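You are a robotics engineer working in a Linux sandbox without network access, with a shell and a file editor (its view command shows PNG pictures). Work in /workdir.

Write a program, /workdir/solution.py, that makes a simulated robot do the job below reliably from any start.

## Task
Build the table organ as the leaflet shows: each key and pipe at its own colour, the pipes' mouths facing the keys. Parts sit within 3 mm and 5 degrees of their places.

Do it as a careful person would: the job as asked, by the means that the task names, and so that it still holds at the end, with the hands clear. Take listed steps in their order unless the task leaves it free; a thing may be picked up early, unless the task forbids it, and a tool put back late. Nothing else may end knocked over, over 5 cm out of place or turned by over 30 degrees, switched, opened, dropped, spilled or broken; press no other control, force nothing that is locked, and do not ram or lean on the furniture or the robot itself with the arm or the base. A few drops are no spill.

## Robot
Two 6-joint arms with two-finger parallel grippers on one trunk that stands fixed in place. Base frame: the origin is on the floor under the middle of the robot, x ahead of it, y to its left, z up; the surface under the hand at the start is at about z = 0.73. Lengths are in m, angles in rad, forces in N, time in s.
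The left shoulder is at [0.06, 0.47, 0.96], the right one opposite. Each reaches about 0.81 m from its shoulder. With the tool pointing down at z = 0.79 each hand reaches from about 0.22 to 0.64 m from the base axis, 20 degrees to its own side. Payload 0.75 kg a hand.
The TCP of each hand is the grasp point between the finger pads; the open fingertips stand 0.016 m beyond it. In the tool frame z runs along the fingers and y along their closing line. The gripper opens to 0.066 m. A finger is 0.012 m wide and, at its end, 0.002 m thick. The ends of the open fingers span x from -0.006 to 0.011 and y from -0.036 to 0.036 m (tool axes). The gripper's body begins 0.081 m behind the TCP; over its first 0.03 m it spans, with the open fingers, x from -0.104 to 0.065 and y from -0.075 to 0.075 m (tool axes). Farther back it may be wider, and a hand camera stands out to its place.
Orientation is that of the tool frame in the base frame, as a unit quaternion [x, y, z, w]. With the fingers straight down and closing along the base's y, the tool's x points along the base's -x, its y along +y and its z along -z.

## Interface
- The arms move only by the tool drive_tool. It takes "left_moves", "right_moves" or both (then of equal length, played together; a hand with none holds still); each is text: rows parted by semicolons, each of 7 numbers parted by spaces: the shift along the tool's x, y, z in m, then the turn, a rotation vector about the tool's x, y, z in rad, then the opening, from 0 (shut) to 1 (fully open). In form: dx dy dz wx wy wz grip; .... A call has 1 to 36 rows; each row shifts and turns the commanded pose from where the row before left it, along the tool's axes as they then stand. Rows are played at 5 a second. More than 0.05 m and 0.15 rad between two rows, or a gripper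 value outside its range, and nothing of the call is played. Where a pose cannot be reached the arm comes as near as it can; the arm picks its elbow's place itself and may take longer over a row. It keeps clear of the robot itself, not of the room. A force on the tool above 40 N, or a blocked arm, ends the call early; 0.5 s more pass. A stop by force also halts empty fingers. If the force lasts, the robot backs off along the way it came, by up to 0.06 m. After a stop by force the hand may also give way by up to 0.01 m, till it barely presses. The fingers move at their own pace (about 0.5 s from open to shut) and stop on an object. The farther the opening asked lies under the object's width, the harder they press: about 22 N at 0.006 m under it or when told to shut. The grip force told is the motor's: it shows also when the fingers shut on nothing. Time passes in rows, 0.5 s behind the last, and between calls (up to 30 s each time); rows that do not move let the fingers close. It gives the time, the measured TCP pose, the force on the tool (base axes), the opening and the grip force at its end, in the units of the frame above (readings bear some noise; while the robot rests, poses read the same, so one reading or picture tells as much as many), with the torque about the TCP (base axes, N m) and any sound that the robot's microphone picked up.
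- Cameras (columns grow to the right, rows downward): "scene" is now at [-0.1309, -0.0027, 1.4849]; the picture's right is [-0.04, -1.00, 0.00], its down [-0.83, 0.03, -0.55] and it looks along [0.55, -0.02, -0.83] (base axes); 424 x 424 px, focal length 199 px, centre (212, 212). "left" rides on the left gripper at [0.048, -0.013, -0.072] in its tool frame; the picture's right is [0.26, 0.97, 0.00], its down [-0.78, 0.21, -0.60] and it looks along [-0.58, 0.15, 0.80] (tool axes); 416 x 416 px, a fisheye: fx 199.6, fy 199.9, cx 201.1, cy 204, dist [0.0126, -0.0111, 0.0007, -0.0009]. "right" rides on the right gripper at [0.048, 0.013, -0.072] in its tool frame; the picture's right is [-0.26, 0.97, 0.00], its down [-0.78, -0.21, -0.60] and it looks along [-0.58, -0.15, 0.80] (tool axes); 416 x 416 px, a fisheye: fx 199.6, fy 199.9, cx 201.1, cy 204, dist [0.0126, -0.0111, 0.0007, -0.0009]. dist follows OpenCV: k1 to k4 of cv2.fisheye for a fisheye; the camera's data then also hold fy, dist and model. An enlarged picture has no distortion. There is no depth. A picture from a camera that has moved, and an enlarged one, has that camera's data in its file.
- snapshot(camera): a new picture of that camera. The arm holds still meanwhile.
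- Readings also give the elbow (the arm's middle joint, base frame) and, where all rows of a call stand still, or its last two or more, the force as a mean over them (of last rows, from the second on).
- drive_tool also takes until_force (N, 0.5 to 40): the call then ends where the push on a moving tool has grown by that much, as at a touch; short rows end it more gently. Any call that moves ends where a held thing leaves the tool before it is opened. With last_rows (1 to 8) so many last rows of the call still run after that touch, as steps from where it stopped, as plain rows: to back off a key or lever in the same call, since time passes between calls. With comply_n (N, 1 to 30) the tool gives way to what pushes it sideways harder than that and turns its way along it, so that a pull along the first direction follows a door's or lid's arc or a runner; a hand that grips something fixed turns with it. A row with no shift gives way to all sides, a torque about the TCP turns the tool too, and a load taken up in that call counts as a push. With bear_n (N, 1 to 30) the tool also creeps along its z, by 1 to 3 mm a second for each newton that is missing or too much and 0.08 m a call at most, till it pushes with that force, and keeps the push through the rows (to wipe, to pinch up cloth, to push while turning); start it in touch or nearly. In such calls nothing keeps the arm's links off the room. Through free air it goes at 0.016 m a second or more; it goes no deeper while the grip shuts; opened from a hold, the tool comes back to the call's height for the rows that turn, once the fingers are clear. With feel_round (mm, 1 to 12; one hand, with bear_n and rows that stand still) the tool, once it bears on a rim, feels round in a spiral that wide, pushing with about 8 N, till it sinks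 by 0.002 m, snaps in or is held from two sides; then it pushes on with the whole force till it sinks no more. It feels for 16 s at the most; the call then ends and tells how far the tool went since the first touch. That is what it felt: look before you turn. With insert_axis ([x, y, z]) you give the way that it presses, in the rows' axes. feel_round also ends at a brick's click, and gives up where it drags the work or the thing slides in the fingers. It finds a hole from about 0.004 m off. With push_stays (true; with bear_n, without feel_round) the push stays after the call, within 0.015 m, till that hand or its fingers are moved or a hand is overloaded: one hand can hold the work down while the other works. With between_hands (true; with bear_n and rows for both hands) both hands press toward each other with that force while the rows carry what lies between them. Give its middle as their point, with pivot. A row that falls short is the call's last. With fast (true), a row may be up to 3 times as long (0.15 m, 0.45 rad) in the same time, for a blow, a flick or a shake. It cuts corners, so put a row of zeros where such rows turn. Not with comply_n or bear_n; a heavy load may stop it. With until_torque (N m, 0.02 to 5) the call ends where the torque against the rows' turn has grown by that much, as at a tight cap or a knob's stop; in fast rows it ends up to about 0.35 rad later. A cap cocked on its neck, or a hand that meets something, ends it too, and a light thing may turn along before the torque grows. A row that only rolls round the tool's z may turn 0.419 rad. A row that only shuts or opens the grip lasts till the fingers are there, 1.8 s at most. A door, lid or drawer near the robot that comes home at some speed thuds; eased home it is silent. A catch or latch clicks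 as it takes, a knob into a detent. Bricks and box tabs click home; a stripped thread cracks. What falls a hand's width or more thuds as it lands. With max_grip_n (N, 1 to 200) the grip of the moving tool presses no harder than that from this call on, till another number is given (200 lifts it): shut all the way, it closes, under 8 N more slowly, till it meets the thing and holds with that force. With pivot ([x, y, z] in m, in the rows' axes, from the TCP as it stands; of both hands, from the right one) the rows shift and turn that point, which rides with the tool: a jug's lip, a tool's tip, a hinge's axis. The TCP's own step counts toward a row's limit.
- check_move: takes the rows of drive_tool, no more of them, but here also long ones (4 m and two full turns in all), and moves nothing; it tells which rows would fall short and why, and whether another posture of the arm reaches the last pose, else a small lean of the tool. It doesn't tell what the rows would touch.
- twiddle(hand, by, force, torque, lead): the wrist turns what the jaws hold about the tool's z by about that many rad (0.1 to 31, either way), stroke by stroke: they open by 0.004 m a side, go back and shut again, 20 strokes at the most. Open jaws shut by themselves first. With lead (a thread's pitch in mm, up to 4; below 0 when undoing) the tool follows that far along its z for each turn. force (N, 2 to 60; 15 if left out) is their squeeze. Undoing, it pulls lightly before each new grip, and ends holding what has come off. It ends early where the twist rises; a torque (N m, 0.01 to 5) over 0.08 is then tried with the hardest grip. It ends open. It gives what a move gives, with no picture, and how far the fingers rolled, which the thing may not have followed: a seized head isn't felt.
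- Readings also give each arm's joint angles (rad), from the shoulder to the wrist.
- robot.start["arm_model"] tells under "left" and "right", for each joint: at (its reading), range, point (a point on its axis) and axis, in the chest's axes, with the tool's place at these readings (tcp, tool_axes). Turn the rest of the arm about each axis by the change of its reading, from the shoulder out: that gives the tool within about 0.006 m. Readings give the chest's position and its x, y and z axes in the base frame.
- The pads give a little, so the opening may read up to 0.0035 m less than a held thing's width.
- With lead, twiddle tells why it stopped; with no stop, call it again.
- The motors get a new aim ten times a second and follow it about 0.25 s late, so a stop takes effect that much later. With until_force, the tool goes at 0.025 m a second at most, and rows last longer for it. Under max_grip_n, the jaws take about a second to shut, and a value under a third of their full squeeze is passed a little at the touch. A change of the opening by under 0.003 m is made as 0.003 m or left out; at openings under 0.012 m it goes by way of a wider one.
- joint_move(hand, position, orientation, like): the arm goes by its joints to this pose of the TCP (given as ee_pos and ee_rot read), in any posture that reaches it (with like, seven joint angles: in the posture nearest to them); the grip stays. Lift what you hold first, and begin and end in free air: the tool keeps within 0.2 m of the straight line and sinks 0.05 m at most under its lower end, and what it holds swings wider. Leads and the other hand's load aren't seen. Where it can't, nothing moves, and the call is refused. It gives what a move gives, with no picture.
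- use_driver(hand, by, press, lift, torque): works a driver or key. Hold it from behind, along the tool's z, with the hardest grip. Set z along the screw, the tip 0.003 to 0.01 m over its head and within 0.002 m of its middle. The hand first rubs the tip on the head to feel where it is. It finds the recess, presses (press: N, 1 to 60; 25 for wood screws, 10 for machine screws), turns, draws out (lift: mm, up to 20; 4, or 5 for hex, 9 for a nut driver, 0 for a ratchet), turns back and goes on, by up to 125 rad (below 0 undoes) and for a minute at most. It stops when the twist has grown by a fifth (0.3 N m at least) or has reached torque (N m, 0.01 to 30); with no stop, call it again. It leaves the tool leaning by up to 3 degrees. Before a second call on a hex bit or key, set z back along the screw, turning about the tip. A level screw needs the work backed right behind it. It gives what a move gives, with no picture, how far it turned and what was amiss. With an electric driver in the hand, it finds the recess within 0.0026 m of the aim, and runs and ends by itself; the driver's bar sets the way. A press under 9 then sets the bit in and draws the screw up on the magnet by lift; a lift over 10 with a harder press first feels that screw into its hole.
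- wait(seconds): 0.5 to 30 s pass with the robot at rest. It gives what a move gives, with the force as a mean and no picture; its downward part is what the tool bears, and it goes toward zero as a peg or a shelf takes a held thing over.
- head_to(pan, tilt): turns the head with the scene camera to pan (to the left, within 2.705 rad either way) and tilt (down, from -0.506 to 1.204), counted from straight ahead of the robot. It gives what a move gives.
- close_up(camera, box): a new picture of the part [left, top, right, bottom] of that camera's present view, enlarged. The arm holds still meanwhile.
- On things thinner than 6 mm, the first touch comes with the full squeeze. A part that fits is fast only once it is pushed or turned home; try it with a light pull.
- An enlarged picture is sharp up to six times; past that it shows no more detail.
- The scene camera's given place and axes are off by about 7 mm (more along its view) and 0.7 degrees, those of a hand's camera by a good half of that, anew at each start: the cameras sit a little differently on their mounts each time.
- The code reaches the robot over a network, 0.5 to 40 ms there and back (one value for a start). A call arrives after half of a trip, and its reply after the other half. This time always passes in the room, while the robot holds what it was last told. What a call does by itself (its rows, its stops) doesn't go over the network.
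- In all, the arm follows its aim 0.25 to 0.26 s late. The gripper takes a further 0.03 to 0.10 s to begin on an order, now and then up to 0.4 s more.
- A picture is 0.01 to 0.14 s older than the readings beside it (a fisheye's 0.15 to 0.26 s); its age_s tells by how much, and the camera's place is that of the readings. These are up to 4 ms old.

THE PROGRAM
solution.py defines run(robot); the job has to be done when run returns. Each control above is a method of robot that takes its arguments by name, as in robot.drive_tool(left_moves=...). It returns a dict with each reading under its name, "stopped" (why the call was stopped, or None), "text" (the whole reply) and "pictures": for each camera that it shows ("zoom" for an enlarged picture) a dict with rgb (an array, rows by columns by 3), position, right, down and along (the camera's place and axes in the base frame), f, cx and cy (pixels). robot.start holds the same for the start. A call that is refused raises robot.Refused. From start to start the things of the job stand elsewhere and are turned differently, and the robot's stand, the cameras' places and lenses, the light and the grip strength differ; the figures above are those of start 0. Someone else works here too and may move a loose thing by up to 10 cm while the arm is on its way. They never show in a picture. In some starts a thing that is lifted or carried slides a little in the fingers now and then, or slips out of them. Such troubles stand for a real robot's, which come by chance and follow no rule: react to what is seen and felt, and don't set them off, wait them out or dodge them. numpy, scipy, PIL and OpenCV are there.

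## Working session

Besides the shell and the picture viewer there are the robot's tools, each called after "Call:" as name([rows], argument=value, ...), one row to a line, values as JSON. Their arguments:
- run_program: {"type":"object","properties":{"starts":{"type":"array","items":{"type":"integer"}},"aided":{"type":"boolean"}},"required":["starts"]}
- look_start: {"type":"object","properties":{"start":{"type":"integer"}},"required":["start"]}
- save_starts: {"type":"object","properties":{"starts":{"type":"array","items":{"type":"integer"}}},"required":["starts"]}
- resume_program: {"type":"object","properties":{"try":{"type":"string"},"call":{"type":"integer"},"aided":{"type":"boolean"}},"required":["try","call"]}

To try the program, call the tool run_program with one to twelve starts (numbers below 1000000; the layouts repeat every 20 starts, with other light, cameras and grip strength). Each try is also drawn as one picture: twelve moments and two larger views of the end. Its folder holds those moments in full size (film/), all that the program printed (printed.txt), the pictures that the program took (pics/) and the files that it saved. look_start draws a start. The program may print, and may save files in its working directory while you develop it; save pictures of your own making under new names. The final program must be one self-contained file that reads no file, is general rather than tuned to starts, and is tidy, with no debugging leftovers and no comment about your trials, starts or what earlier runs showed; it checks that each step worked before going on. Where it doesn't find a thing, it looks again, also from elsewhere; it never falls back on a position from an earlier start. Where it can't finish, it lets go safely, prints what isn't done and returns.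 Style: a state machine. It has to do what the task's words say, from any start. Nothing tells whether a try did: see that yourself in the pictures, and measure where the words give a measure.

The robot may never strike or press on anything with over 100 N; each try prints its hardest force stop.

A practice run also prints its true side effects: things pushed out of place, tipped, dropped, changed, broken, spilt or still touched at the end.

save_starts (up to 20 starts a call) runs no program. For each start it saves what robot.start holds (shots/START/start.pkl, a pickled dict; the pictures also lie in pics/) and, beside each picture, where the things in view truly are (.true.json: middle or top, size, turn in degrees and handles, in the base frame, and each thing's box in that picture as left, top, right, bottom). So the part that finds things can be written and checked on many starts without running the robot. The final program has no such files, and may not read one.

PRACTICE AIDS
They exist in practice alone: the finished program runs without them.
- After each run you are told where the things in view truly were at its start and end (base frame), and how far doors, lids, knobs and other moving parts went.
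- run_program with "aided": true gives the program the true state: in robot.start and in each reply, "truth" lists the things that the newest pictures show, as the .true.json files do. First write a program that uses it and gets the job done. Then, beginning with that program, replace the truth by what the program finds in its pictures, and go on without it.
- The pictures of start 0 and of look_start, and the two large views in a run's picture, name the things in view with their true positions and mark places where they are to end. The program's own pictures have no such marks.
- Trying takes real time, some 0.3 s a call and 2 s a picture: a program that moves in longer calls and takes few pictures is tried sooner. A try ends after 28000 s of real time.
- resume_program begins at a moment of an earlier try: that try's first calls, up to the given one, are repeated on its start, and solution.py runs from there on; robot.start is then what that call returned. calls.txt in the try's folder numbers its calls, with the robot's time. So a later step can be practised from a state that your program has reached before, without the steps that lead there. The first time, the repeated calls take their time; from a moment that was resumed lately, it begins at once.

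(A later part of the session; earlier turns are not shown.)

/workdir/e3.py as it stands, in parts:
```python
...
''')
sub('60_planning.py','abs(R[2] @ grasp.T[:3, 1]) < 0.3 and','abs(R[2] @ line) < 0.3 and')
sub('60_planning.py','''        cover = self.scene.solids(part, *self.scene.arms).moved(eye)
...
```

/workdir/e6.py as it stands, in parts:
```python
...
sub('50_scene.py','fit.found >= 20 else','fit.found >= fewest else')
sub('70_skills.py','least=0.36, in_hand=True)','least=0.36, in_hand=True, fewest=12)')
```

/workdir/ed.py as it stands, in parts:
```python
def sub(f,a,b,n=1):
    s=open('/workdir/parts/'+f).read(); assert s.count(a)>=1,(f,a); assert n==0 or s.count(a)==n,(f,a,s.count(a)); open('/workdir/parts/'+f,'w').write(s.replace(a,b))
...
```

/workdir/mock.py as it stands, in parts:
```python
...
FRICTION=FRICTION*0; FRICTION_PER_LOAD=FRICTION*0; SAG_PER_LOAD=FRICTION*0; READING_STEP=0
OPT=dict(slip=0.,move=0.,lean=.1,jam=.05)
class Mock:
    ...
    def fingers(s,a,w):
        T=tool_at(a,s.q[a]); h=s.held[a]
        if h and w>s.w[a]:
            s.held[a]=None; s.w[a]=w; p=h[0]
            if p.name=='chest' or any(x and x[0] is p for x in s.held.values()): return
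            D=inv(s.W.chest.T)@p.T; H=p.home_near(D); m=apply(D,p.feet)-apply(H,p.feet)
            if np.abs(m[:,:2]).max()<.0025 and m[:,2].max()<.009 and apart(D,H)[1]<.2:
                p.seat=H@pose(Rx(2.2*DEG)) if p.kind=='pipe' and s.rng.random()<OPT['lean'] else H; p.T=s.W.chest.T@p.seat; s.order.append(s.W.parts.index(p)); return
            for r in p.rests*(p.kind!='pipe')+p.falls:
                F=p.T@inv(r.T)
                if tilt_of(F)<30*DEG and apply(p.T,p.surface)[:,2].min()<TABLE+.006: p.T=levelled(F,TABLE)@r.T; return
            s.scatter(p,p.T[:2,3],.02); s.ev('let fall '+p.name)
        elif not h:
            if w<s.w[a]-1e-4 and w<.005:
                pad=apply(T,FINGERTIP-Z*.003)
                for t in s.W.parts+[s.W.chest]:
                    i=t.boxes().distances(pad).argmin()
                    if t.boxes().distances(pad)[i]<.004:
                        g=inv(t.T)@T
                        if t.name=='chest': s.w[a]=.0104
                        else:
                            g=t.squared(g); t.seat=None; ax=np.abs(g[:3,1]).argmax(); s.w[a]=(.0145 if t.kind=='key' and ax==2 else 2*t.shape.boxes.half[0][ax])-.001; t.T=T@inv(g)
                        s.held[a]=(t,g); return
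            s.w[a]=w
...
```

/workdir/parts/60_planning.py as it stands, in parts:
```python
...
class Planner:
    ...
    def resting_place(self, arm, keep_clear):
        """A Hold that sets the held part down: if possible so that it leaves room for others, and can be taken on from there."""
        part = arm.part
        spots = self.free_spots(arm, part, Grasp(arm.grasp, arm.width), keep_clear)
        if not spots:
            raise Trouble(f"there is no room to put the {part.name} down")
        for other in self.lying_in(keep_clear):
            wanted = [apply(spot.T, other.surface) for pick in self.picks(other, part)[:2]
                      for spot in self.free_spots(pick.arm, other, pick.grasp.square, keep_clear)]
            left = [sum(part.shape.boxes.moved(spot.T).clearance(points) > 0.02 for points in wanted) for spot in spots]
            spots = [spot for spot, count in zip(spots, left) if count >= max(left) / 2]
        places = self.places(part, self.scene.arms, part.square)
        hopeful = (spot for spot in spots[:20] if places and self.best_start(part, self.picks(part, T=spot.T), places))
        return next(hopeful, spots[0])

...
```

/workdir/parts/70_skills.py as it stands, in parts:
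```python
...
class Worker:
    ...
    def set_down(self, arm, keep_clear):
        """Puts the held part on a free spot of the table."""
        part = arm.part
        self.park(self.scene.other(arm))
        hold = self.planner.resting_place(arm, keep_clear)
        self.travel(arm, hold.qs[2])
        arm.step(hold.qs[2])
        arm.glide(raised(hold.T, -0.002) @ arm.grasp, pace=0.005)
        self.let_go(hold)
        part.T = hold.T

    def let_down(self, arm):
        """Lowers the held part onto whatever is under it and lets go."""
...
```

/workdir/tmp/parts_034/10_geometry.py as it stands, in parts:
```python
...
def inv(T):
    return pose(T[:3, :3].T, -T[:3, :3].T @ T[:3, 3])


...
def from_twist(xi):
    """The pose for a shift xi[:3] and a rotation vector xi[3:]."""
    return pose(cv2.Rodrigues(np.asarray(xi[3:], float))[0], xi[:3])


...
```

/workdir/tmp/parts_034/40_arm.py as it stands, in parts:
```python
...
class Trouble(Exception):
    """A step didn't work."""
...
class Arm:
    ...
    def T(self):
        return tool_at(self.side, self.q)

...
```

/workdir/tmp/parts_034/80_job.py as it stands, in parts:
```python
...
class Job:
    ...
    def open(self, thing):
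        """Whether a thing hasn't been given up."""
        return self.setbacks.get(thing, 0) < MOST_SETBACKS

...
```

```bash
cd /workdir && python - <<'E'
exec(open('ed.py').read())
sub('60_planning.py','''        """A Hold that sets the held part down: if possible so that it leaves room for others, and can be taken on from there."""''',
'''        """A Hold that sets the held part down, if possible where it leaves room for others and can be taken on; or None."""''')
sub('60_planning.py','''        if not spots:
            raise Trouble(f"there is no room to put the {part.name} down")
''','''        if not spots:
            return None
''')
sub('70_skills.py','''        hold = self.planner.resting_place(arm, keep_clear)
''','''        hold = self.planner.resting_place(arm, keep_clear)
        if not hold:
            self.let_down(arm)
            raise Trouble(f"there is no free spot for the {part.name}")
''')
s=open('mock.py').read()
s=s.replace("-.001; t.T=T@inv(g)","-.001; g=g@from_twist(s.rng.normal(0,[.0007,0,.0012,0,.02,0])*OPT['noise']); t.T=T@inv(g)").replace("jam=.05)","jam=.05,noise=1.)")
open('mock.py','w').write(s)
E
./build.sh dev/debug.py dev/todo.py; cp -r parts tmp/parts_035; cat mall.sh; (./mall.sh 7 slip=0.02 move=0.03 > tmp/mall7.txt 2>&1 &) ; sleep 200; cat tmp/mall7.txt | cut -c1-250
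```

```text
#!/bin/bash
# mall.sh seed [opts]: all layouts in the mock
cd /workdir; export OMP_NUM_THREADS=1; s=$1; shift
python mock.py "$@" $(for n in 9 0 4 7 10 1 2 3 5 6; do echo $n:$s; done) > tmp/ma.txt 2>&1 &
python mock.py "$@" $(for n in 11 12 16 14 18 8 13 15 17 19; do echo $n:$s; done) > tmp/mb.txt 2>&1; wait
cat tmp/ma.txt tmp/mb.txt | sed "s/can't be taken to its place as it is h[a-z]*/NOWAY/g; s/pull \[[^]]*\]/pull/g" | cut -c1-250
```

Call:
run_program(starts=[214,206,207,210,211,212,213,215,216,219,220,229])

```text
start 214: the program ran to its end; ended at 1463 s after 1446 calls; force stops 1, the hardest at 58 N; side effects: none; picture: runs/035_start214/film.png
truly, at the start (base frame, m): organ wind chest middle [0.551, 0.0, 0.769], turned 156.0 degrees; black key rail middle [0.24, 0.034, 0.748], turned -92.0 degrees; pipe rack board middle [0.299, -0.08, 0.75], turned -92.0 degrees; red organ key middle [0.464, -0.342, 0.738], turned -96.0 degrees; orange organ key middle [0.25, -0.441, 0.738], turned 176.0 degrees; yellow organ key middle [0.457, -0.453, 0.738], turned 95.0 degrees; green organ key middle [0.275, -0.28, 0.738], turned -84.0 degrees; teal organ key middle [0.441, -0.534, 0.738], turned 73.0 degrees; blue organ key middle [0.432, -0.397, 0.738], turned -89.0 degrees; purple organ key middle [0.246, -0.326, 0.738], turned -91.0 degrees; pink organ key middle [0.375, -0.218, 0.738], turned -30.0 degrees; red lipped organ pipe middle [0.402, 0.3, 0.841], turned -70.0 degrees; orange lipped organ pipe middle [0.377, 0.414, 0.833], turned -92.0 degrees; yellow lipped organ pipe middle [0.414, 0.244, 0.825], turned -73.0 degrees; green lipped organ pipe middle [0.39, 0.357, 0.821], turned -58.0 degrees; teal lipped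 organ pipe middle [0.319, 0.343, 0.815], turned -84.0 degrees
truly, at the end (base frame, m): organ wind chest middle [0.496, 0.011, 0.769], turned 158.0 degrees; black key rail middle [0.5, 0.018, 0.805], turned 158.0 degrees; pipe rack board middle [0.475, -0.041, 0.806], turned 158.0 degrees; red organ key middle [0.628, 0.0, 0.804], turned 157.0 degrees; orange organ key middle [0.595, 0.014, 0.804], turned 157.0 degrees; yellow organ key middle [0.561, 0.027, 0.804], turned 157.0 degrees; green organ key middle [0.529, 0.041, 0.804], turned 157.0 degrees; teal organ key middle [0.495, 0.055, 0.804], turned 158.0 degrees; blue organ key middle [0.461, 0.068, 0.804], turned 158.0 degrees; purple organ key middle [0.428, 0.082, 0.804], turned 157.0 degrees; pink organ key middle [0.396, 0.096, 0.804], turned 158.0 degrees; red lipped organ pipe middle [0.593, -0.087, 0.891], turned 157.0 degrees; orange lipped organ pipe middle [0.558, -0.074, 0.883], turned 157.0 degrees; yellow lipped organ pipe middle [0.525, -0.06, 0.875], turned 157.0 degrees; green lipped organ pipe middle [0.493, -0.046, 0.872], turned 158.0 degrees; teal lipped organ pipe middle [0.459, -0.033, 0.865], turned 157.0 degrees
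Setback: the red key can't be taken to its place as it is held.
Setback: the right arm was stopped: stopped (right hand): the force on the tool passed its limit at 58 N (the readings are from after the stop); the c
Setback: the right arm was stopped: stopped in row 8 (right hand): the held thing left the tool; the commanded pose is now the measured one.
Setback: the right arm was stopped: stopped in row 8 (right hand): the held thing left the tool; the commanded pose is now the measured one.
The organ is built.

start 206: the program ran to its end; ended at 1381 s after 1386 calls; force stops 0; side effects: none; picture: runs/035_start206/film.png
truly, at the start (base frame, m): organ wind chest middle [0.479, 0.02, 0.769], turned -92.0 degrees; black key rail middle [0.266, -0.018, 0.748], turned -95.0 degrees; pipe rack board middle [0.346, 0.0, 0.75], turned -91.0 degrees; red organ key middle [0.498, -0.258, 0.738], turned -73.0 degrees; orange organ key middle [0.432, -0.409, 0.738], turned -89.0 degrees; yellow organ key middle [0.534, -0.482, 0.738], turned -127.0 degrees; green organ key middle [0.339, -0.236, 0.738], turned 112.0 degrees; teal organ key middle [0.411, -0.498, 0.738], turned -52.0 degrees; blue organ key middle [0.469, -0.342, 0.738], turned -113.0 degrees; purple organ key middle [0.335, -0.309, 0.738], turned -106.0 degrees; pink organ key middle [0.58, -0.268, 0.738], turned 171.0 degrees; red lipped organ pipe middle [0.382, 0.302, 0.841], turned -108.0 degrees; orange lipped organ pipe middle [0.434, 0.407, 0.833], turned -130.0 degrees; yellow lipped organ pipe middle [0.357, 0.25, 0.825], turned -111.0 degrees; green lipped organ pipe middle [0.408, 0.354, 0.821], turned -96.0 degrees; teal lipped organ pipe middle [0.343, 0.386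, 0.815], turned -122.0 degrees
truly, at the end (base frame, m): organ wind chest middle [0.479, 0.02, 0.769], turned -92.0 degrees; black key rail middle [0.471, 0.02, 0.805], turned -92.0 degrees; pipe rack board middle [0.535, 0.018, 0.806], turned -92.0 degrees; red organ key middle [0.443, 0.148, 0.804], turned -93.0 degrees; orange organ key middle [0.443, 0.112, 0.804], turned -92.0 degrees; yellow organ key middle [0.44, 0.075, 0.804], turned -93.0 degrees; green organ key middle [0.44, 0.04, 0.804], turned -93.0 degrees; teal organ key middle [0.438, 0.003, 0.804], turned -92.0 degrees; blue organ key middle [0.437, -0.032, 0.804], turned -92.0 degrees; purple organ key middle [0.435, -0.069, 0.804], turned -92.0 degrees; pink organ key middle [0.435, -0.104, 0.804], turned -92.0 degrees; red lipped organ pipe middle [0.538, 0.144, 0.891], turned -92.0 degrees; orange lipped organ pipe middle [0.537, 0.108, 0.883], turned -93.0 degrees; yellow lipped organ pipe middle [0.535, 0.072, 0.875], turned -92.0 degrees; green lipped organ pipe middle [0.534, 0.036, 0.872], turned -92.0 degrees; teal lipped organ pipe middle [0.533, 0.0, 0.865], turned -93.0 degrees
Setback: the red key can't be taken to its place as it is held.
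Setback: the right arm was stopped: stopped in row 8 (right hand): the held thing left the tool; the commanded pose is now the measured one.
The organ is built.

start 207: the program ran to its end; ended at 1688 s after 1687 calls; force stops 0; side effects: none; picture: runs/035_start207/film.png
truly, at the start (base frame, m): organ wind chest middle [0.507, -0.026, 0.769], turned -90.0 degrees; black key rail middle [0.269, -0.088, 0.748], turned -92.0 degrees; pipe rack board middle [0.333, 0.051, 0.75], turned -92.0 degrees; red organ key middle [0.539, -0.341, 0.738], turned -73.0 degrees; orange organ key middle [0.335, -0.45, 0.738], turned -168.0 degrees; yellow organ key middle [0.471, -0.484, 0.738], turned -147.0 degrees; green organ key middle [0.355, -0.179, 0.738], turned -77.0 degrees; teal organ key middle [0.407, -0.467, 0.738], turned 6.0 degrees; blue organ key middle [0.361, -0.283, 0.738], turned -112.0 degrees; purple organ key middle [0.414, -0.363, 0.738], turned -97.0 degrees; pink organ key middle [0.541, -0.261, 0.738], turned -93.0 degrees; red lipped organ pipe middle [0.558, 0.262, 0.841], turned -92.0 degrees; orange lipped organ pipe middle [0.579, 0.377, 0.833], turned -114.0 degrees; yellow lipped organ pipe middle [0.547, 0.205, 0.825], turned -95.0 degrees; green lipped organ pipe middle [0.568, 0.319, 0.821], turned -80.0 degrees; teal lipped organ pipe middle [0.497, 0.332, 0.815], turned -106.0 degrees
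truly, at the end (base frame, m): organ wind chest middle [0.507, -0.026, 0.769], turned -90.0 degrees; black key rail middle [0.499, -0.026, 0.804], turned 90.0 degrees; pipe rack board middle [0.563, -0.026, 0.806], turned -90.0 degrees; red organ key middle [0.467, 0.1, 0.804], turned -90.0 degrees; orange organ key middle [0.497, -0.261, 0.74], turned 172.0 degrees; yellow organ key middle [0.466, 0.027, 0.804], turned -90.0 degrees; green organ key middle [0.467, -0.008, 0.804], turned -90.0 degrees; teal organ key middle [0.468, -0.044, 0.804], turned -90.0 degrees; blue organ key middle [0.467, -0.08, 0.804], turned -90.0 degrees; purple organ key middle [0.467, -0.116, 0.804], turned -90.0 degrees; pink organ key middle [0.468, -0.153, 0.804], turned -90.0 degrees; red lipped organ pipe middle [0.561, 0.1, 0.891], turned -90.0 degrees; orange lipped organ pipe middle [0.561, 0.064, 0.883], turned -90.0 degrees; yellow lipped organ pipe middle [0.562, 0.028, 0.875], turned -90.0 degrees; green lipped organ pipe middle [0.562, -0.008, 0.872], turned -91.0 degrees; teal lipped organ pipe middle [0.562, -0.044, 0.865], turned -90.0 degrees
Setback: the red key can't be taken to its place as it is held.
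Setback: the right arm was stopped: stopped (right hand): the held thing left the tool; the commanded pose is now the measured one.
Setback: the fingers missed the orange key.
Setback: the fingers missed the orange key.
Setback: the fingers missed the orange key.
Setback: the fingers missed the orange key.
Setback: the fingers missed the orange key.
Setback: the fingers missed the orange key.
Setback: the fingers missed the orange key.
Setback: the red pipe doesn't sit right.
Setback: the red pipe doesn't sit right.
Not in place: orange key.

start 210: the program ran to its end; ended at 1227 s after 1246 calls; force stops 0; side effects: none; picture: runs/035_start210/film.png
truly, at the start (base frame, m): organ wind chest middle [0.543, -0.15, 0.769], turned -93.0 degrees; black key rail middle [0.317, -0.207, 0.748], turned -90.0 degrees; pipe rack board middle [0.397, -0.115, 0.75], turned -87.0 degrees; red organ key middle [0.666, -0.389, 0.738], turned -109.0 degrees; orange organ key middle [0.324, -0.467, 0.738], turned 18.0 degrees; yellow organ key middle [0.557, -0.582, 0.738], turned -85.0 degrees; green organ key middle [0.401, -0.377, 0.738], turned -95.0 degrees; teal organ key middle [0.458, -0.509, 0.738], turned 50.0 degrees; blue organ key middle [0.633, -0.505, 0.738], turned -45.0 degrees; purple organ key middle [0.416, -0.434, 0.738], turned -77.0 degrees; pink organ key middle [0.554, -0.425, 0.738], turned -90.0 degrees; red lipped organ pipe middle [0.566, 0.153, 0.841], turned -111.0 degrees; orange lipped organ pipe middle [0.623, 0.254, 0.833], turned -133.0 degrees; yellow lipped organ pipe middle [0.537, 0.102, 0.825], turned -114.0 degrees; green lipped organ pipe middle [0.594, 0.203, 0.821], turned -99.0 degrees; teal lipped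 organ pipe middle [0.532, 0.239, 0.815], turned -125.0 degrees
truly, at the end (base frame, m): organ wind chest middle [0.543, -0.151, 0.769], turned -93.0 degrees; black key rail middle [0.536, -0.15, 0.805], turned 87.0 degrees; pipe rack board middle [0.6, -0.154, 0.806], turned -93.0 degrees; red organ key middle [0.509, -0.023, 0.804], turned -92.0 degrees; orange organ key middle [0.508, -0.059, 0.804], turned -93.0 degrees; yellow organ key middle [0.506, -0.094, 0.804], turned -93.0 degrees; green organ key middle [0.504, -0.13, 0.804], turned -93.0 degrees; teal organ key middle [0.503, -0.166, 0.804], turned -92.0 degrees; blue organ key middle [0.501, -0.202, 0.804], turned -92.0 degrees; purple organ key middle [0.498, -0.239, 0.804], turned -93.0 degrees; pink organ key middle [0.498, -0.274, 0.804], turned -93.0 degrees; red lipped organ pipe middle [0.604, -0.027, 0.891], turned -93.0 degrees; orange lipped organ pipe middle [0.603, -0.063, 0.883], turned -93.0 degrees; yellow lipped organ pipe middle [0.601, -0.099, 0.875], turned -93.0 degrees; green lipped organ pipe middle [0.599, -0.135, 0.872], turned -93.0 degrees; teal lipped organ pipe middle [0.597, -0.172, 0.865], turned -93.0 degrees
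The organ is built.

start 211: the program ran to its end; ended at 1614 s after 1621 calls; force stops 0; side effects: none; picture: runs/035_start211/film.png
truly, at the start (base frame, m): organ wind chest middle [0.545, 0.056, 0.769], turned -92.0 degrees; black key rail middle [0.3, 0.069, 0.748], turned -90.0 degrees; pipe rack board middle [0.391, 0.055, 0.75], turned -87.0 degrees; red organ key middle [0.556, -0.237, 0.738], turned -89.0 degrees; orange organ key middle [0.382, -0.287, 0.738], turned -85.0 degrees; yellow organ key middle [0.507, -0.414, 0.738], turned 50.0 degrees; green organ key middle [0.429, -0.174, 0.738], turned 118.0 degrees; teal organ key middle [0.348, -0.392, 0.738], turned 169.0 degrees; blue organ key middle [0.492, -0.339, 0.738], turned -98.0 degrees; purple organ key middle [0.425, -0.241, 0.738], turned -83.0 degrees; pink organ key middle [0.568, -0.175, 0.738], turned -75.0 degrees; red lipped organ pipe middle [0.474, 0.353, 0.841], turned -105.0 degrees; orange lipped organ pipe middle [0.52, 0.46, 0.833], turned -127.0 degrees; yellow lipped organ pipe middle [0.451, 0.3, 0.825], turned -108.0 degrees; green lipped organ pipe middle [0.497, 0.406, 0.821], turned -93.0 degrees; teal lipped organ pipe middle [0.431, 0.435, 0.815], turned -119.0 degrees
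truly, at the end (base frame, m): organ wind chest middle [0.5, 0.052, 0.769], turned -92.0 degrees; black key rail middle [0.492, 0.052, 0.805], turned -92.0 degrees; pipe rack board middle [0.556, 0.05, 0.806], turned 88.0 degrees; red organ key middle [0.465, 0.179, 0.804], turned -92.0 degrees; orange organ key middle [0.463, 0.144, 0.804], turned -92.0 degrees; yellow organ key middle [0.462, 0.108, 0.804], turned -92.0 degrees; green organ key middle [0.461, 0.071, 0.804], turned -92.0 degrees; teal organ key middle [0.461, 0.036, 0.804], turned -92.0 degrees; blue organ key middle [0.459, 0.0, 0.804], turned -92.0 degrees; purple organ key middle [0.458, -0.036, 0.804], turned -92.0 degrees; pink organ key middle [0.456, -0.073, 0.804], turned -92.0 degrees; red lipped organ pipe middle [0.559, 0.177, 0.891], turned -91.0 degrees; orange lipped organ pipe middle [0.557, 0.141, 0.883], turned -92.0 degrees; yellow lipped organ pipe middle [0.556, 0.105, 0.875], turned -92.0 degrees; green lipped organ pipe middle [0.555, 0.069, 0.872], turned -93.0 degrees; teal lipped organ pipe middle [0.554, 0.032, 0.865], turned -92.0 degrees
Setback: the red key can't be taken to its place as it is held.
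Setback: the purple key isn't where it was.
Setback: the red pipe doesn't sit right.
Setback: the red pipe doesn't sit right.
The organ is built.

start 212: the program ran to its end; ended at 1312 s after 1350 calls; force stops 0; side effects: none; picture: runs/035_start212/film.png
truly, at the start (base frame, m): organ wind chest middle [0.526, -0.037, 0.769], turned -89.0 degrees; black key rail middle [0.318, 0.0, 0.748], turned -86.0 degrees; pipe rack board middle [0.38, 0.002, 0.75], turned -90.0 degrees; red organ key middle [0.542, -0.348, 0.738], turned -92.0 degrees; orange organ key middle [0.344, -0.412, 0.738], turned -69.0 degrees; yellow organ key middle [0.582, -0.556, 0.738], turned 53.0 degrees; green organ key middle [0.429, -0.282, 0.738], turned -50.0 degrees; teal organ key middle [0.463, -0.578, 0.738], turned 148.0 degrees; blue organ key middle [0.485, -0.47, 0.738], turned 147.0 degrees; purple organ key middle [0.357, -0.357, 0.738], turned -92.0 degrees; pink organ key middle [0.551, -0.278, 0.738], turned -96.0 degrees; red lipped organ pipe middle [0.604, 0.309, 0.841], turned -66.0 degrees; orange lipped organ pipe middle [0.571, 0.421, 0.833], turned -88.0 degrees; yellow lipped organ pipe middle [0.62, 0.253, 0.825], turned -69.0 degrees; green lipped organ pipe middle [0.587, 0.364, 0.821], turned -54.0 degrees; teal lipped organ pipe middle [0.518, 0.345, 0.815], turned -80.0 degrees
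truly, at the end (base frame, m): organ wind chest middle [0.526, -0.037, 0.769], turned -89.0 degrees; black key rail middle [0.518, -0.037, 0.804], turned -89.0 degrees; pipe rack board middle [0.582, -0.036, 0.806], turned -89.0 degrees; red organ key middle [0.483, 0.089, 0.804], turned -89.0 degrees; orange organ key middle [0.485, 0.052, 0.804], turned -89.0 degrees; yellow organ key middle [0.486, 0.016, 0.804], turned -89.0 degrees; green organ key middle [0.486, -0.019, 0.804], turned -89.0 degrees; teal organ key middle [0.486, -0.056, 0.804], turned -89.0 degrees; blue organ key middle [0.487, -0.092, 0.804], turned -89.0 degrees; purple organ key middle [0.488, -0.128, 0.804], turned -89.0 degrees; pink organ key middle [0.489, -0.163, 0.804], turned -89.0 degrees; red lipped organ pipe middle [0.579, 0.09, 0.891], turned -89.0 degrees; orange lipped organ pipe middle [0.579, 0.054, 0.883], turned -89.0 degrees; yellow lipped organ pipe middle [0.58, 0.019, 0.875], turned -89.0 degrees; green lipped organ pipe middle [0.58, -0.018, 0.872], turned -89.0 degrees; teal lipped organ pipe middle [0.581, -0.054, 0.865], turned -89.0 degrees
Setback: the red key can't be taken to its place as it is held.
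The organ is built.

start 213: the program ran to its end; ended at 1379 s after 1387 calls; force stops 0; side effects: none; picture: runs/035_start213/film.png
truly, at the start (base frame, m): organ wind chest middle [0.461, -0.056, 0.769], turned -90.0 degrees; black key rail middle [0.275, -0.03, 0.748], turned -93.0 degrees; pipe rack board middle [0.335, -0.059, 0.75], turned -90.0 degrees; red organ key middle [0.502, -0.338, 0.738], turned -74.0 degrees; orange organ key middle [0.35, -0.406, 0.738], turned -79.0 degrees; yellow organ key middle [0.547, -0.533, 0.738], turned 140.0 degrees; green organ key middle [0.382, -0.277, 0.738], turned -91.0 degrees; teal organ key middle [0.438, -0.516, 0.738], turned -99.0 degrees; blue organ key middle [0.483, -0.387, 0.738], turned -93.0 degrees; purple organ key middle [0.325, -0.347, 0.738], turned -82.0 degrees; pink organ key middle [0.545, -0.281, 0.738], turned -78.0 degrees; red lipped organ pipe middle [0.585, 0.275, 0.841], turned -56.0 degrees; orange lipped organ pipe middle [0.533, 0.379, 0.833], turned -78.0 degrees; yellow lipped organ pipe middle [0.61, 0.223, 0.825], turned -59.0 degrees; green lipped organ pipe middle [0.559, 0.327, 0.821], turned -44.0 degrees; teal lipped organ pipe middle [0.494, 0.295, 0.815], turned -70.0 degrees
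truly, at the end (base frame, m): organ wind chest middle [0.461, -0.056, 0.769], turned -90.0 degrees; black key rail middle [0.453, -0.056, 0.805], turned -90.0 degrees; pipe rack board middle [0.517, -0.056, 0.806], turned -90.0 degrees; red organ key middle [0.42, 0.07, 0.804], turned -90.0 degrees; orange organ key middle [0.42, 0.035, 0.804], turned -90.0 degrees; yellow organ key middle [0.421, -0.003, 0.804], turned -90.0 degrees; green organ key middle [0.42, -0.037, 0.804], turned -90.0 degrees; teal organ key middle [0.421, -0.074, 0.804], turned -91.0 degrees; blue organ key middle [0.42, -0.109, 0.804], turned -90.0 degrees; purple organ key middle [0.42, -0.146, 0.804], turned -90.0 degrees; pink organ key middle [0.42, -0.182, 0.804], turned -90.0 degrees; red lipped organ pipe middle [0.516, 0.07, 0.891], turned -90.0 degrees; orange lipped organ pipe middle [0.515, 0.034, 0.883], turned -90.0 degrees; yellow lipped organ pipe middle [0.515, -0.002, 0.875], turned -90.0 degrees; green lipped organ pipe middle [0.516, -0.038, 0.872], turned -90.0 degrees; teal lipped organ pipe middle [0.515, -0.074, 0.865], turned -90.0 degrees
Setback: the red key doesn't go in.
Setback: the red key doesn't go in.
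Setback: the yellow pipe doesn't sit right.
Setback: the red pipe doesn't sit right.
The organ is built.

start 215: the program ran to its end; ended at 1369 s after 1417 calls; force stops 0; side effects: none; picture: runs/035_start215/film.png
truly, at the start (base frame, m): organ wind chest middle [0.469, 0.015, 0.769], turned -90.0 degrees; black key rail middle [0.273, 0.045, 0.748], turned -89.0 degrees; pipe rack board middle [0.346, -0.025, 0.75], turned -91.0 degrees; red organ key middle [0.504, -0.297, 0.738], turned -93.0 degrees; orange organ key middle [0.342, -0.362, 0.738], turned -64.0 degrees; yellow organ key middle [0.573, -0.452, 0.738], turned -130.0 degrees; green organ key middle [0.309, -0.233, 0.738], turned -75.0 degrees; teal organ key middle [0.436, -0.507, 0.738], turned -51.0 degrees; blue organ key middle [0.596, -0.283, 0.738], turned -177.0 degrees; purple organ key middle [0.378, -0.297, 0.738], turned -83.0 degrees; pink organ key middle [0.502, -0.222, 0.738], turned -113.0 degrees; red lipped organ pipe middle [0.597, 0.343, 0.841], turned -68.0 degrees; orange lipped organ pipe middle [0.569, 0.456, 0.833], turned -90.0 degrees; yellow lipped organ pipe middle [0.612, 0.287, 0.825], turned -71.0 degrees; green lipped organ pipe middle [0.584, 0.399, 0.821], turned -56.0 degrees; teal lipped organ pipe middle [0.513, 0.382, 0.815], turned -82.0 degrees
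truly, at the end (base frame, m): organ wind chest middle [0.469, 0.015, 0.769], turned -90.0 degrees; black key rail middle [0.461, 0.015, 0.805], turned -90.0 degrees; pipe rack board middle [0.525, 0.014, 0.806], turned -91.0 degrees; red organ key middle [0.429, 0.142, 0.804], turned -91.0 degrees; orange organ key middle [0.43, 0.104, 0.804], turned -91.0 degrees; yellow organ key middle [0.43, 0.069, 0.804], turned -90.0 degrees; green organ key middle [0.43, 0.034, 0.804], turned -90.0 degrees; teal organ key middle [0.429, -0.003, 0.804], turned -91.0 degrees; blue organ key middle [0.429, -0.04, 0.804], turned -91.0 degrees; purple organ key middle [0.429, -0.075, 0.804], turned -91.0 degrees; pink organ key middle [0.429, -0.11, 0.804], turned -91.0 degrees; red lipped organ pipe middle [0.525, 0.141, 0.891], turned -91.0 degrees; orange lipped organ pipe middle [0.525, 0.104, 0.883], turned -91.0 degrees; yellow lipped organ pipe middle [0.525, 0.069, 0.875], turned -90.0 degrees; green lipped organ pipe middle [0.524, 0.032, 0.872], turned -90.0 degrees; teal lipped organ pipe middle [0.524, -0.004, 0.865], turned -91.0 degrees
Setback: the red key isn't where it was.
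The organ is built.

start 216: the program ran to its end; ended at 1387 s after 1419 calls; force stops 0; side effects: none; picture: runs/035_start216/film.png
truly, at the start (base frame, m): organ wind chest middle [0.482, 0.014, 0.769], turned -83.0 degrees; black key rail middle [0.255, -0.033, 0.748], turned -89.0 degrees; pipe rack board middle [0.322, -0.031, 0.75], turned -91.0 degrees; red organ key middle [0.487, -0.298, 0.738], turned -86.0 degrees; orange organ key middle [0.397, -0.391, 0.738], turned -172.0 degrees; yellow organ key middle [0.561, -0.487, 0.738], turned 5.0 degrees; green organ key middle [0.311, -0.24, 0.738], turned -86.0 degrees; teal organ key middle [0.302, -0.416, 0.738], turned -165.0 degrees; blue organ key middle [0.507, -0.359, 0.738], turned -105.0 degrees; purple organ key middle [0.334, -0.293, 0.738], turned -84.0 degrees; pink organ key middle [0.467, -0.217, 0.738], turned -94.0 degrees; red lipped organ pipe middle [0.488, 0.344, 0.841], turned -73.0 degrees; orange lipped organ pipe middle [0.47, 0.46, 0.833], turned -95.0 degrees; yellow lipped organ pipe middle [0.496, 0.287, 0.825], turned -76.0 degrees; green lipped organ pipe middle [0.479, 0.402, 0.821], turned -61.0 degrees; teal lipped organ pipe middle [0.408, 0.391, 0.815], turned -87.0 degrees
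truly, at the end (base frame, m): organ wind chest middle [0.482, 0.014, 0.769], turned -83.0 degrees; black key rail middle [0.474, 0.013, 0.805], turned -83.0 degrees; pipe rack board middle [0.538, 0.021, 0.806], turned -83.0 degrees; red organ key middle [0.427, 0.133, 0.804], turned -83.0 degrees; orange organ key middle [0.43, 0.098, 0.804], turned -83.0 degrees; yellow organ key middle [0.436, 0.063, 0.804], turned -82.0 degrees; green organ key middle [0.44, 0.028, 0.804], turned -83.0 degrees; teal organ key middle [0.444, -0.008, 0.804], turned -83.0 degrees; blue organ key middle [0.449, -0.045, 0.804], turned -83.0 degrees; purple organ key middle [0.453, -0.08, 0.804], turned -83.0 degrees; pink organ key middle [0.457, -0.117, 0.804], turned -83.0 degrees; red lipped organ pipe middle [0.52, 0.146, 0.891], turned -83.0 degrees; orange lipped organ pipe middle [0.525, 0.11, 0.883], turned -82.0 degrees; yellow lipped organ pipe middle [0.529, 0.075, 0.875], turned -82.0 degrees; green lipped organ pipe middle [0.533, 0.039, 0.872], turned -83.0 degrees; teal lipped organ pipe middle [0.538, 0.003, 0.865], turned -84.0 degrees
Setback: the red key can't be taken to its place as it is held.
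Setback: the orange key doesn't go in.
Setback: the teal key isn't where it was.
Setback: the green pipe doesn't sit right.
The organ is built.

start 219: the program ran to its end; ended at 1356 s after 1364 calls; force stops 0; side effects: none; picture: runs/035_start219/film.png
truly, at the start (base frame, m): organ wind chest middle [0.484, 0.017, 0.769], turned -88.0 degrees; black key rail middle [0.249, -0.061, 0.748], turned -90.0 degrees; pipe rack board middle [0.298, 0.025, 0.75], turned -91.0 degrees; red organ key middle [0.601, -0.286, 0.738], turned -5.0 degrees; orange organ key middle [0.312, -0.347, 0.738], turned -110.0 degrees; yellow organ key middle [0.544, -0.481, 0.738], turned 125.0 degrees; green organ key middle [0.365, -0.218, 0.738], turned 100.0 degrees; teal organ key middle [0.324, -0.402, 0.738], turned 89.0 degrees; blue organ key middle [0.547, -0.392, 0.738], turned -124.0 degrees; purple organ key middle [0.428, -0.335, 0.738], turned -105.0 degrees; pink organ key middle [0.475, -0.246, 0.738], turned 93.0 degrees; red lipped organ pipe middle [0.512, 0.322, 0.841], turned -75.0 degrees; orange lipped organ pipe middle [0.497, 0.438, 0.833], turned -97.0 degrees; yellow lipped organ pipe middle [0.52, 0.265, 0.825], turned -78.0 degrees; green lipped organ pipe middle [0.505, 0.379, 0.821], turned -63.0 degrees; teal lipped organ pipe middle [0.433, 0.371, 0.815], turned -89.0 degrees
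truly, at the end (base frame, m): organ wind chest middle [0.484, 0.017, 0.769], turned -88.0 degrees; black key rail middle [0.476, 0.017, 0.805], turned -88.0 degrees; pipe rack board middle [0.54, 0.019, 0.806], turned -88.0 degrees; red organ key middle [0.44, 0.141, 0.804], turned -88.0 degrees; orange organ key middle [0.44, 0.106, 0.804], turned -88.0 degrees; yellow organ key middle [0.442, 0.07, 0.804], turned -88.0 degrees; green organ key middle [0.442, 0.032, 0.804], turned -88.0 degrees; teal organ key middle [0.445, -0.004, 0.804], turned -88.0 degrees; blue organ key middle [0.446, -0.039, 0.804], turned -88.0 degrees; purple organ key middle [0.448, -0.074, 0.804], turned -88.0 degrees; pink organ key middle [0.448, -0.111, 0.804], turned -88.0 degrees; red lipped organ pipe middle [0.534, 0.145, 0.891], turned -88.0 degrees; orange lipped organ pipe middle [0.535, 0.109, 0.883], turned -88.0 degrees; yellow lipped organ pipe middle [0.537, 0.073, 0.875], turned -88.0 degrees; green lipped organ pipe middle [0.538, 0.036, 0.872], turned -88.0 degrees; teal lipped organ pipe middle [0.539, 0.0, 0.865], turned -88.0 degrees
Setback: the red key can't be taken to its place as it is held.
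Setback: the yellow key isn't where it was.
The organ is built.

start 220: the program ran to its end; ended at 1428 s after 1461 calls; force stops 0; side effects: none; picture: runs/035_start220/film.png
truly, at the start (base frame, m): organ wind chest middle [0.497, -0.026, 0.769], turned 87.0 degrees; black key rail middle [0.271, 0.009, 0.748], turned -91.0 degrees; pipe rack board middle [0.358, -0.001, 0.75], turned -95.0 degrees; red organ key middle [0.597, -0.285, 0.738], turned -168.0 degrees; orange organ key middle [0.373, -0.339, 0.738], turned -80.0 degrees; yellow organ key middle [0.498, -0.514, 0.738], turned -172.0 degrees; green organ key middle [0.317, -0.236, 0.738], turned -97.0 degrees; teal organ key middle [0.336, -0.468, 0.738], turned -174.0 degrees; blue organ key middle [0.466, -0.332, 0.738], turned 154.0 degrees; purple organ key middle [0.333, -0.287, 0.738], turned -88.0 degrees; pink organ key middle [0.488, -0.251, 0.738], turned -85.0 degrees; red lipped organ pipe middle [0.448, 0.271, 0.841], turned -81.0 degrees; orange lipped organ pipe middle [0.445, 0.388, 0.833], turned -103.0 degrees; yellow lipped organ pipe middle [0.449, 0.213, 0.825], turned -84.0 degrees; green lipped organ pipe middle [0.447, 0.329, 0.821], turned -69.0 degrees; teal lipped organ pipe middle [0.374, 0.328, 0.815], turned -95.0 degrees
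truly, at the end (base frame, m): organ wind chest middle [0.497, -0.026, 0.769], turned 87.0 degrees; black key rail middle [0.505, -0.026, 0.804], turned -93.0 degrees; pipe rack board middle [0.442, -0.024, 0.806], turned -93.0 degrees; red organ key middle [0.531, -0.153, 0.804], turned 87.0 degrees; orange organ key middle [0.534, -0.118, 0.804], turned 87.0 degrees; yellow organ key middle [0.534, -0.082, 0.804], turned 88.0 degrees; green organ key middle [0.536, -0.046, 0.804], turned 88.0 degrees; teal organ key middle [0.538, -0.01, 0.804], turned 88.0 degrees; blue organ key middle [0.54, 0.026, 0.804], turned 88.0 degrees; purple organ key middle [0.541, 0.062, 0.804], turned 88.0 degrees; pink organ key middle [0.543, 0.098, 0.804], turned 88.0 degrees; red lipped organ pipe middle [0.437, -0.149, 0.891], turned 87.0 degrees; orange lipped organ pipe middle [0.439, -0.114, 0.883], turned 87.0 degrees; yellow lipped organ pipe middle [0.44, -0.077, 0.875], turned 87.0 degrees; green lipped organ pipe middle [0.442, -0.042, 0.872], turned 87.0 degrees; teal lipped organ pipe middle [0.444, -0.006, 0.865], turned 88.0 degrees
Setback: the right arm was stopped: stopped (right hand): the held thing left the tool; the commanded pose is now the measured one.
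Setback: the pink key can't be taken to its place as it is held.
Setback: the red pipe doesn't sit right.
Setback: the green pipe doesn't sit right.
The organ is built.

start 229: the program ran to its end; ended at 1623 s after 1535 calls; force stops 0; side effects: none; picture: runs/035_start229/film.png
truly, at the start (base frame, m): organ wind chest middle [0.617, -0.064, 0.769], turned 8.0 degrees; black key rail middle [0.315, -0.192, 0.748], turned -95.0 degrees; pipe rack board middle [0.398, -0.116, 0.75], turned -91.0 degrees; red organ key middle [0.632, -0.419, 0.738], turned -69.0 degrees; orange organ key middle [0.369, -0.506, 0.738], turned 97.0 degrees; yellow organ key middle [0.612, -0.662, 0.738], turned 167.0 degrees; green organ key middle [0.354, -0.396, 0.738], turned -73.0 degrees; teal organ key middle [0.376, -0.577, 0.738], turned 57.0 degrees; blue organ key middle [0.516, -0.585, 0.738], turned -36.0 degrees; purple organ key middle [0.43, -0.452, 0.738], turned -93.0 degrees; pink organ key middle [0.607, -0.278, 0.738], turned 90.0 degrees; red lipped organ pipe middle [0.545, 0.199, 0.841], turned -73.0 degrees; orange lipped organ pipe middle [0.527, 0.315, 0.833], turned -95.0 degrees; yellow lipped organ pipe middle [0.553, 0.142, 0.825], turned -76.0 degrees; green lipped organ pipe middle [0.536, 0.256, 0.821], turned -61.0 degrees; teal lipped organ pipe middle [0.465, 0.246, 0.815], turned -87.0 degrees
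truly, at the end (base frame, m): organ wind chest middle [0.438, -0.035, 0.769], turned 1.0 degrees; black key rail middle [0.439, -0.042, 0.805], turned -179.0 degrees; pipe rack board middle [0.438, 0.021, 0.806], turned -179.0 degrees; red organ key middle [0.314, -0.077, 0.804], turned 1.0 degrees; orange organ key middle [0.35, -0.077, 0.804], turned 1.0 degrees; yellow organ key middle [0.385, -0.077, 0.804], turned 0.0 degrees; green organ key middle [0.422, -0.075, 0.804], turned 1.0 degrees; teal organ key middle [0.458, -0.075, 0.804], turned 2.0 degrees; blue organ key middle [0.494, -0.074, 0.804], turned 2.0 degrees; purple organ key middle [0.53, -0.073, 0.804], turned 1.0 degrees; pink organ key middle [0.566, -0.072, 0.804], turned 1.0 degrees; red lipped organ pipe middle [0.312, 0.017, 0.891], turned 1.0 degrees; orange lipped organ pipe middle [0.348, 0.018, 0.883], turned 1.0 degrees; yellow lipped organ pipe middle [0.384, 0.018, 0.875], turned 1.0 degrees; green lipped organ pipe middle [0.42, 0.019, 0.872], turned 1.0 degrees; teal lipped organ pipe middle [0.455, 0.02, 0.865], turned -1.0 degrees
Setback: the right arm was stopped: stopped in row 7 (right hand): the held thing left the tool; the commanded pose is now the measured one.
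Setback: the pink key can't be taken to its place as it is held.
Setback: the blue pipe can't be taken to its place as it is held.
Setback: the blue pipe isn't where it was.
The organ is built.
```

```bash
cd /workdir; cat tmp/mall7.txt | cut -c1-220
```

```text
9:7 OK calls 1346 208s swaps 7 aside 4 ['pull', 'pull', 'pull', 'moved pipe rack', 'slip purple key', 'slip purple key', 'slip purple key'] {"the purple key isn't in the hand as it should be.": 1, "the pink key NOWAY": 1
0:7 FAIL ['pink key'] calls 1720 108s swaps 11 aside 0 ['moved teal key', 'slip pink key', 'slip red pipe', 'slip red pipe'] {"the pink key isn't to be seen.": 7} 
4:7 FAIL ['key rail', 'pipe rack', 'red pipe'] calls 676 43s swaps 2 aside 2 ['moved green key', 'slip key rail', 'slip pipe rack', 'slip pipe rack'] {"the red key NOWAY": 1, 'no hand can reach the key rail.': 7, "the pi
7:7 FAIL ['red key', 'green key'] calls 1267 479s swaps 12 aside 0 ['slip red key', 'moved pink key', 'slip green key', 'slip pink key'] {'no hand can reach the red key.': 7, 'no hand can reach the green key.': 7} 
10:7 OK calls 1281 378s swaps 6 aside 2 ['moved teal key', 'slip orange key', 'slip green key', 'slip green key'] {"the green key can't be taken to its place as it is ": 1} 
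1:7 FAIL ['blue pipe'] calls 1678 421s swaps 8 aside 0 ['moved teal key', 'slip orange key', 'slip key rail', 'slip blue pipe'] {'no hand can reach the blue pipe.': 3, "the blue pipe isn't to be seen.": 4} 
2:7 FAIL ['yellow key'] calls 1467 394s swaps 13 aside 2 ['moved blue key', 'slip yellow key', 'slip pink key', 'slip pink key'] {"the red key NOWAY": 1, 'no hand can reach the yellow key.': 7} 
3:7 FAIL ['yellow key'] calls 1450 299s swaps 12 aside 2 ['moved yellow key', 'slip red key', 'slip orange key', 'slip yellow key'] {"the red key NOWAY": 1, 'no hand can reach the yellow key.': 7} 
5:7 FAIL ['pipe rack', 'red pipe', 'orange pipe'] calls 550 32s swaps 1 aside 0 ['moved yellow key', 'slip pipe rack'] {'no hand can reach the pipe rack.': 7} 
6:7 FAIL ['red pipe'] calls 1613 141s swaps 11 aside 0 ['moved orange key', 'slip yellow pipe', 'slip yellow pipe', 'slip red pipe'] {'no hand can reach the red pipe.': 7} 
11:7 OK calls 1553 164s swaps 16 aside 4 ['moved key rail', 'pull', 'pull', 'pull', 'pull', 'slip green key', 'slip green key'] {"the red key NOWAY": 1} 
12:7 FAIL ['red pipe', 'yellow pipe'] calls 1322 81s swaps 11 aside 2 ['slip blue key', 'moved purple key', 'slip yellow pipe', 'slip red pipe'] {"the blue key isn't in the hand as it should be.": 1, 'no hand can reach t
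16:7 OK calls 1347 79s swaps 11 aside 0 ['moved teal key', 'slip green pipe', 'slip orange pipe', 'slip orange pipe'] {} 
14:7 FAIL ['red key', 'teal key'] calls 2399 710s swaps 9 aside 1 ['pull', 'pull', 'moved yellow key', 'slip red key', 'slip orange key', 'slip teal key'] {"the red key isn't to be seen.": 7, "the orange key isn't in the
18:7 OK calls 1384 762s swaps 10 aside 2 ['moved green key', 'pull', 'pull', 'pull', 'slip yellow key', 'slip pipe rack', 'slip pink pipe'] {"the key rail isn't in the hand as it should be.": 1} 
8:7 OK calls 1450 366s swaps 14 aside 1 ['moved blue key', 'slip orange key', 'slip orange key', 'slip orange key'] {"the orange key can't be taken to its place as it is": 1} 
13:7 FAIL ['teal key', 'purple key'] calls 1881 216s swaps 12 aside 0 ['moved pipe rack', 'slip teal key', 'slip purple key', 'slip key rail'] {'no hand can reach the teal key.': 7, 'no hand can reach the purple key.': 4
15:7 FAIL ['red pipe', 'yellow pipe'] calls 1810 138s swaps 9 aside 2 ['moved blue key', 'slip yellow pipe', 'slip red pipe'] {"the blue key isn't in the hand as it should be.": 1, "the pipe rack isn't in the hand as it 
17:7 FAIL ['green key'] calls 1456 123s swaps 11 aside 2 ['moved yellow key', 'slip orange key', 'slip green key', 'slip teal pipe'] {'no hand can reach the green key.': 7} 
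19:7 FAIL ['pipe rack', 'red pipe', 'orange pipe'] calls 632 30s swaps 3 aside 1 ['moved teal key', 'slip pipe rack'] {"the red key NOWAY": 1, 'no hand can reach the pipe rack.': 7} 
```

```bash
cd /workdir; awk '/\] orange key:/{f=1} /\] yellow key:/{f=0} f' runs/035_start207/full.txt | grep -v "^   [0-9]" | cut -c1-175 | head -50
```

```text
[182 198s] orange key: right tip[  0. -32.   8.] z[ 0.   0.7 -0.7] x[-0.  -0.7 -0.7] q[ 0.7  0.6  2.3  2.3 -0.9 -0.3] gap16 cost0.50
  closed [201] w19.1 off [-0.4  1.4 -1.4 -0.3 -0.  -0.2]
  next [204] right tip[ -0. -33.  10.] z[ 0.   0.7 -0.7] x[ 0.  -0.7 -0.7] q[ 1.2  1.1  0.8 -0.8  1.1  1.4] gap9 cost1.35
  STOPPED 206 joint_move stopped (right hand): the held thing left the tool; the commanded pose is now the measured one
Setback: the right arm was stopped: stopped (right hand): the held thing left the tool; the commanded pose is now the measured one.
   nofit 215 orange key 0.41 30
   nofit 215 orange key 0.45 33
   nofit 215 orange key 0.41 30
   nofit 215 orange key 0.45 33
   nofit 215 orange key 0.47 34
   nofit 215 orange key 0.47 36
  found 215 orange key [ 486. -260.  745.] [ 168.    0. -180.] 0.90 [ 0.    0.   -0.7  -0.87]
survey [215] missing [] chest [506.74 -27.6 ] -89.9
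  near 225 orange key facing -0.65
  examined orange key [ 0.    0.   -0.7  -0.87]
[225 245s] orange key: right tip[ 0. 32. 11.] z[0. 0. 1.] x[ 0. -1.  0.] q[0.4 0.7 1.6 0.  0.8 2.2] gap16 cost0.02
   nofit 236 orange key 0.35 33
   nofit 236 orange key 0.36 34
   nofit 240 orange key 0.35 52
   nofit 240 orange key 0.40 59
   nofit 244 orange key 0.37 58
   nofit 244 orange key 0.35 59
Setback: the fingers missed the orange key.
survey [258] missing [] chest [506.75 -27.61] -89.9
  near 267 orange key facing -0.66
  examined orange key [ 0.    0.   -0.96 -2.39]
[267 292s] orange key: right tip[ 0. 32. 11.] z[0. 0. 1.] x[ 0.  1. -0.] q[ 0.4  0.7  1.6  0.   0.8 -1. ] gap16 cost0.02
   nofit 277 orange key 0.33 31
   nofit 281 orange key 0.38 36
   nofit 281 orange key 0.31 34
   nofit 285 orange key 0.43 47
   nofit 285 orange key 0.36 45
Setback: the fingers missed the orange key.
survey [298] missing [] chest [506.75 -27.6 ] -89.9
  near 308 orange key facing -0.66
  examined orange key [ 0.    0.   -2.01 -4.24]
[308 335s] orange key: right tip[ 0. 32. 10.] z[ 0.  -0.2  1. ] x[0.  1.  0.2] q[ 0.3  0.7  1.7  0.3  0.7 -1.3] gap16 cost0.03
   nofit 318 orange key 0.31 29
   nofit 318 orange key 0.37 33
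   nofit 321 orange key 0.33 30
   nofit 324 orange key 0.43 46
   nofit 328 orange key 0.41 40
   nofit 328 orange key 0.39 44
Setback: the fingers missed the orange key.
survey [344] missing [] chest [506.75 -27.6 ] -89.9
  near 354 orange key facing -0.65
  examined orange key [ 0.    0.   -3.95 -7.01]
[354 382s] orange key: right tip[  0. -32.  10.] z[ 0.  -0.2  1. ] x[0.  1.  0.2] q[ 0.4  0.7  1.5  0.2  0.8 -1.1] gap16 cost0.03
   nofit 365 orange key 0.36 40
   nofit 368 orange key 0.34 65
```

```bash
cd /workdir && python show.py 35.207 225,236,244,277 2; cat t55.py | cut -c1-200
```

```text
# t55.py RUN.START name n[o],... : crops with overlay of the best logged fit
exec(open('rp.py').read())
ims=[];names=[]
for a in ARG[3].split(','):
    n=int(a.rstrip('o')); v=at(n,a.endswith('o'))[1]; F=[f for f in L['fits'] if f['pic']==n and f['name']==ARG[2].replace('_',' ')]
    f=F[0] if len(ARG)>4 else max(F,key=lambda f:f['share']); sh=TH[f['name']]; uv=v.project(apply(f['T'],sh.surface)); c=uv.mean(0); r=max(30,np.abs(uv-c).max()*1.5)
    im=overlay(v,[(sh.shape,f['T'],Boxes(*f['cover']))],4); M=np.array([[250/r/4,0,250-c[0]*250/r],[0,250/r/4,250-c[1]*250/r]])
    ims.append(cv2.warpAffine(im,M,(500,500),flags=cv2.INTER_CUBIC)); names.append('%d %.2f/%d'%(n,f['share'],f['found']))
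save('tmp/show.png',grid(ims,3,500,names))
```

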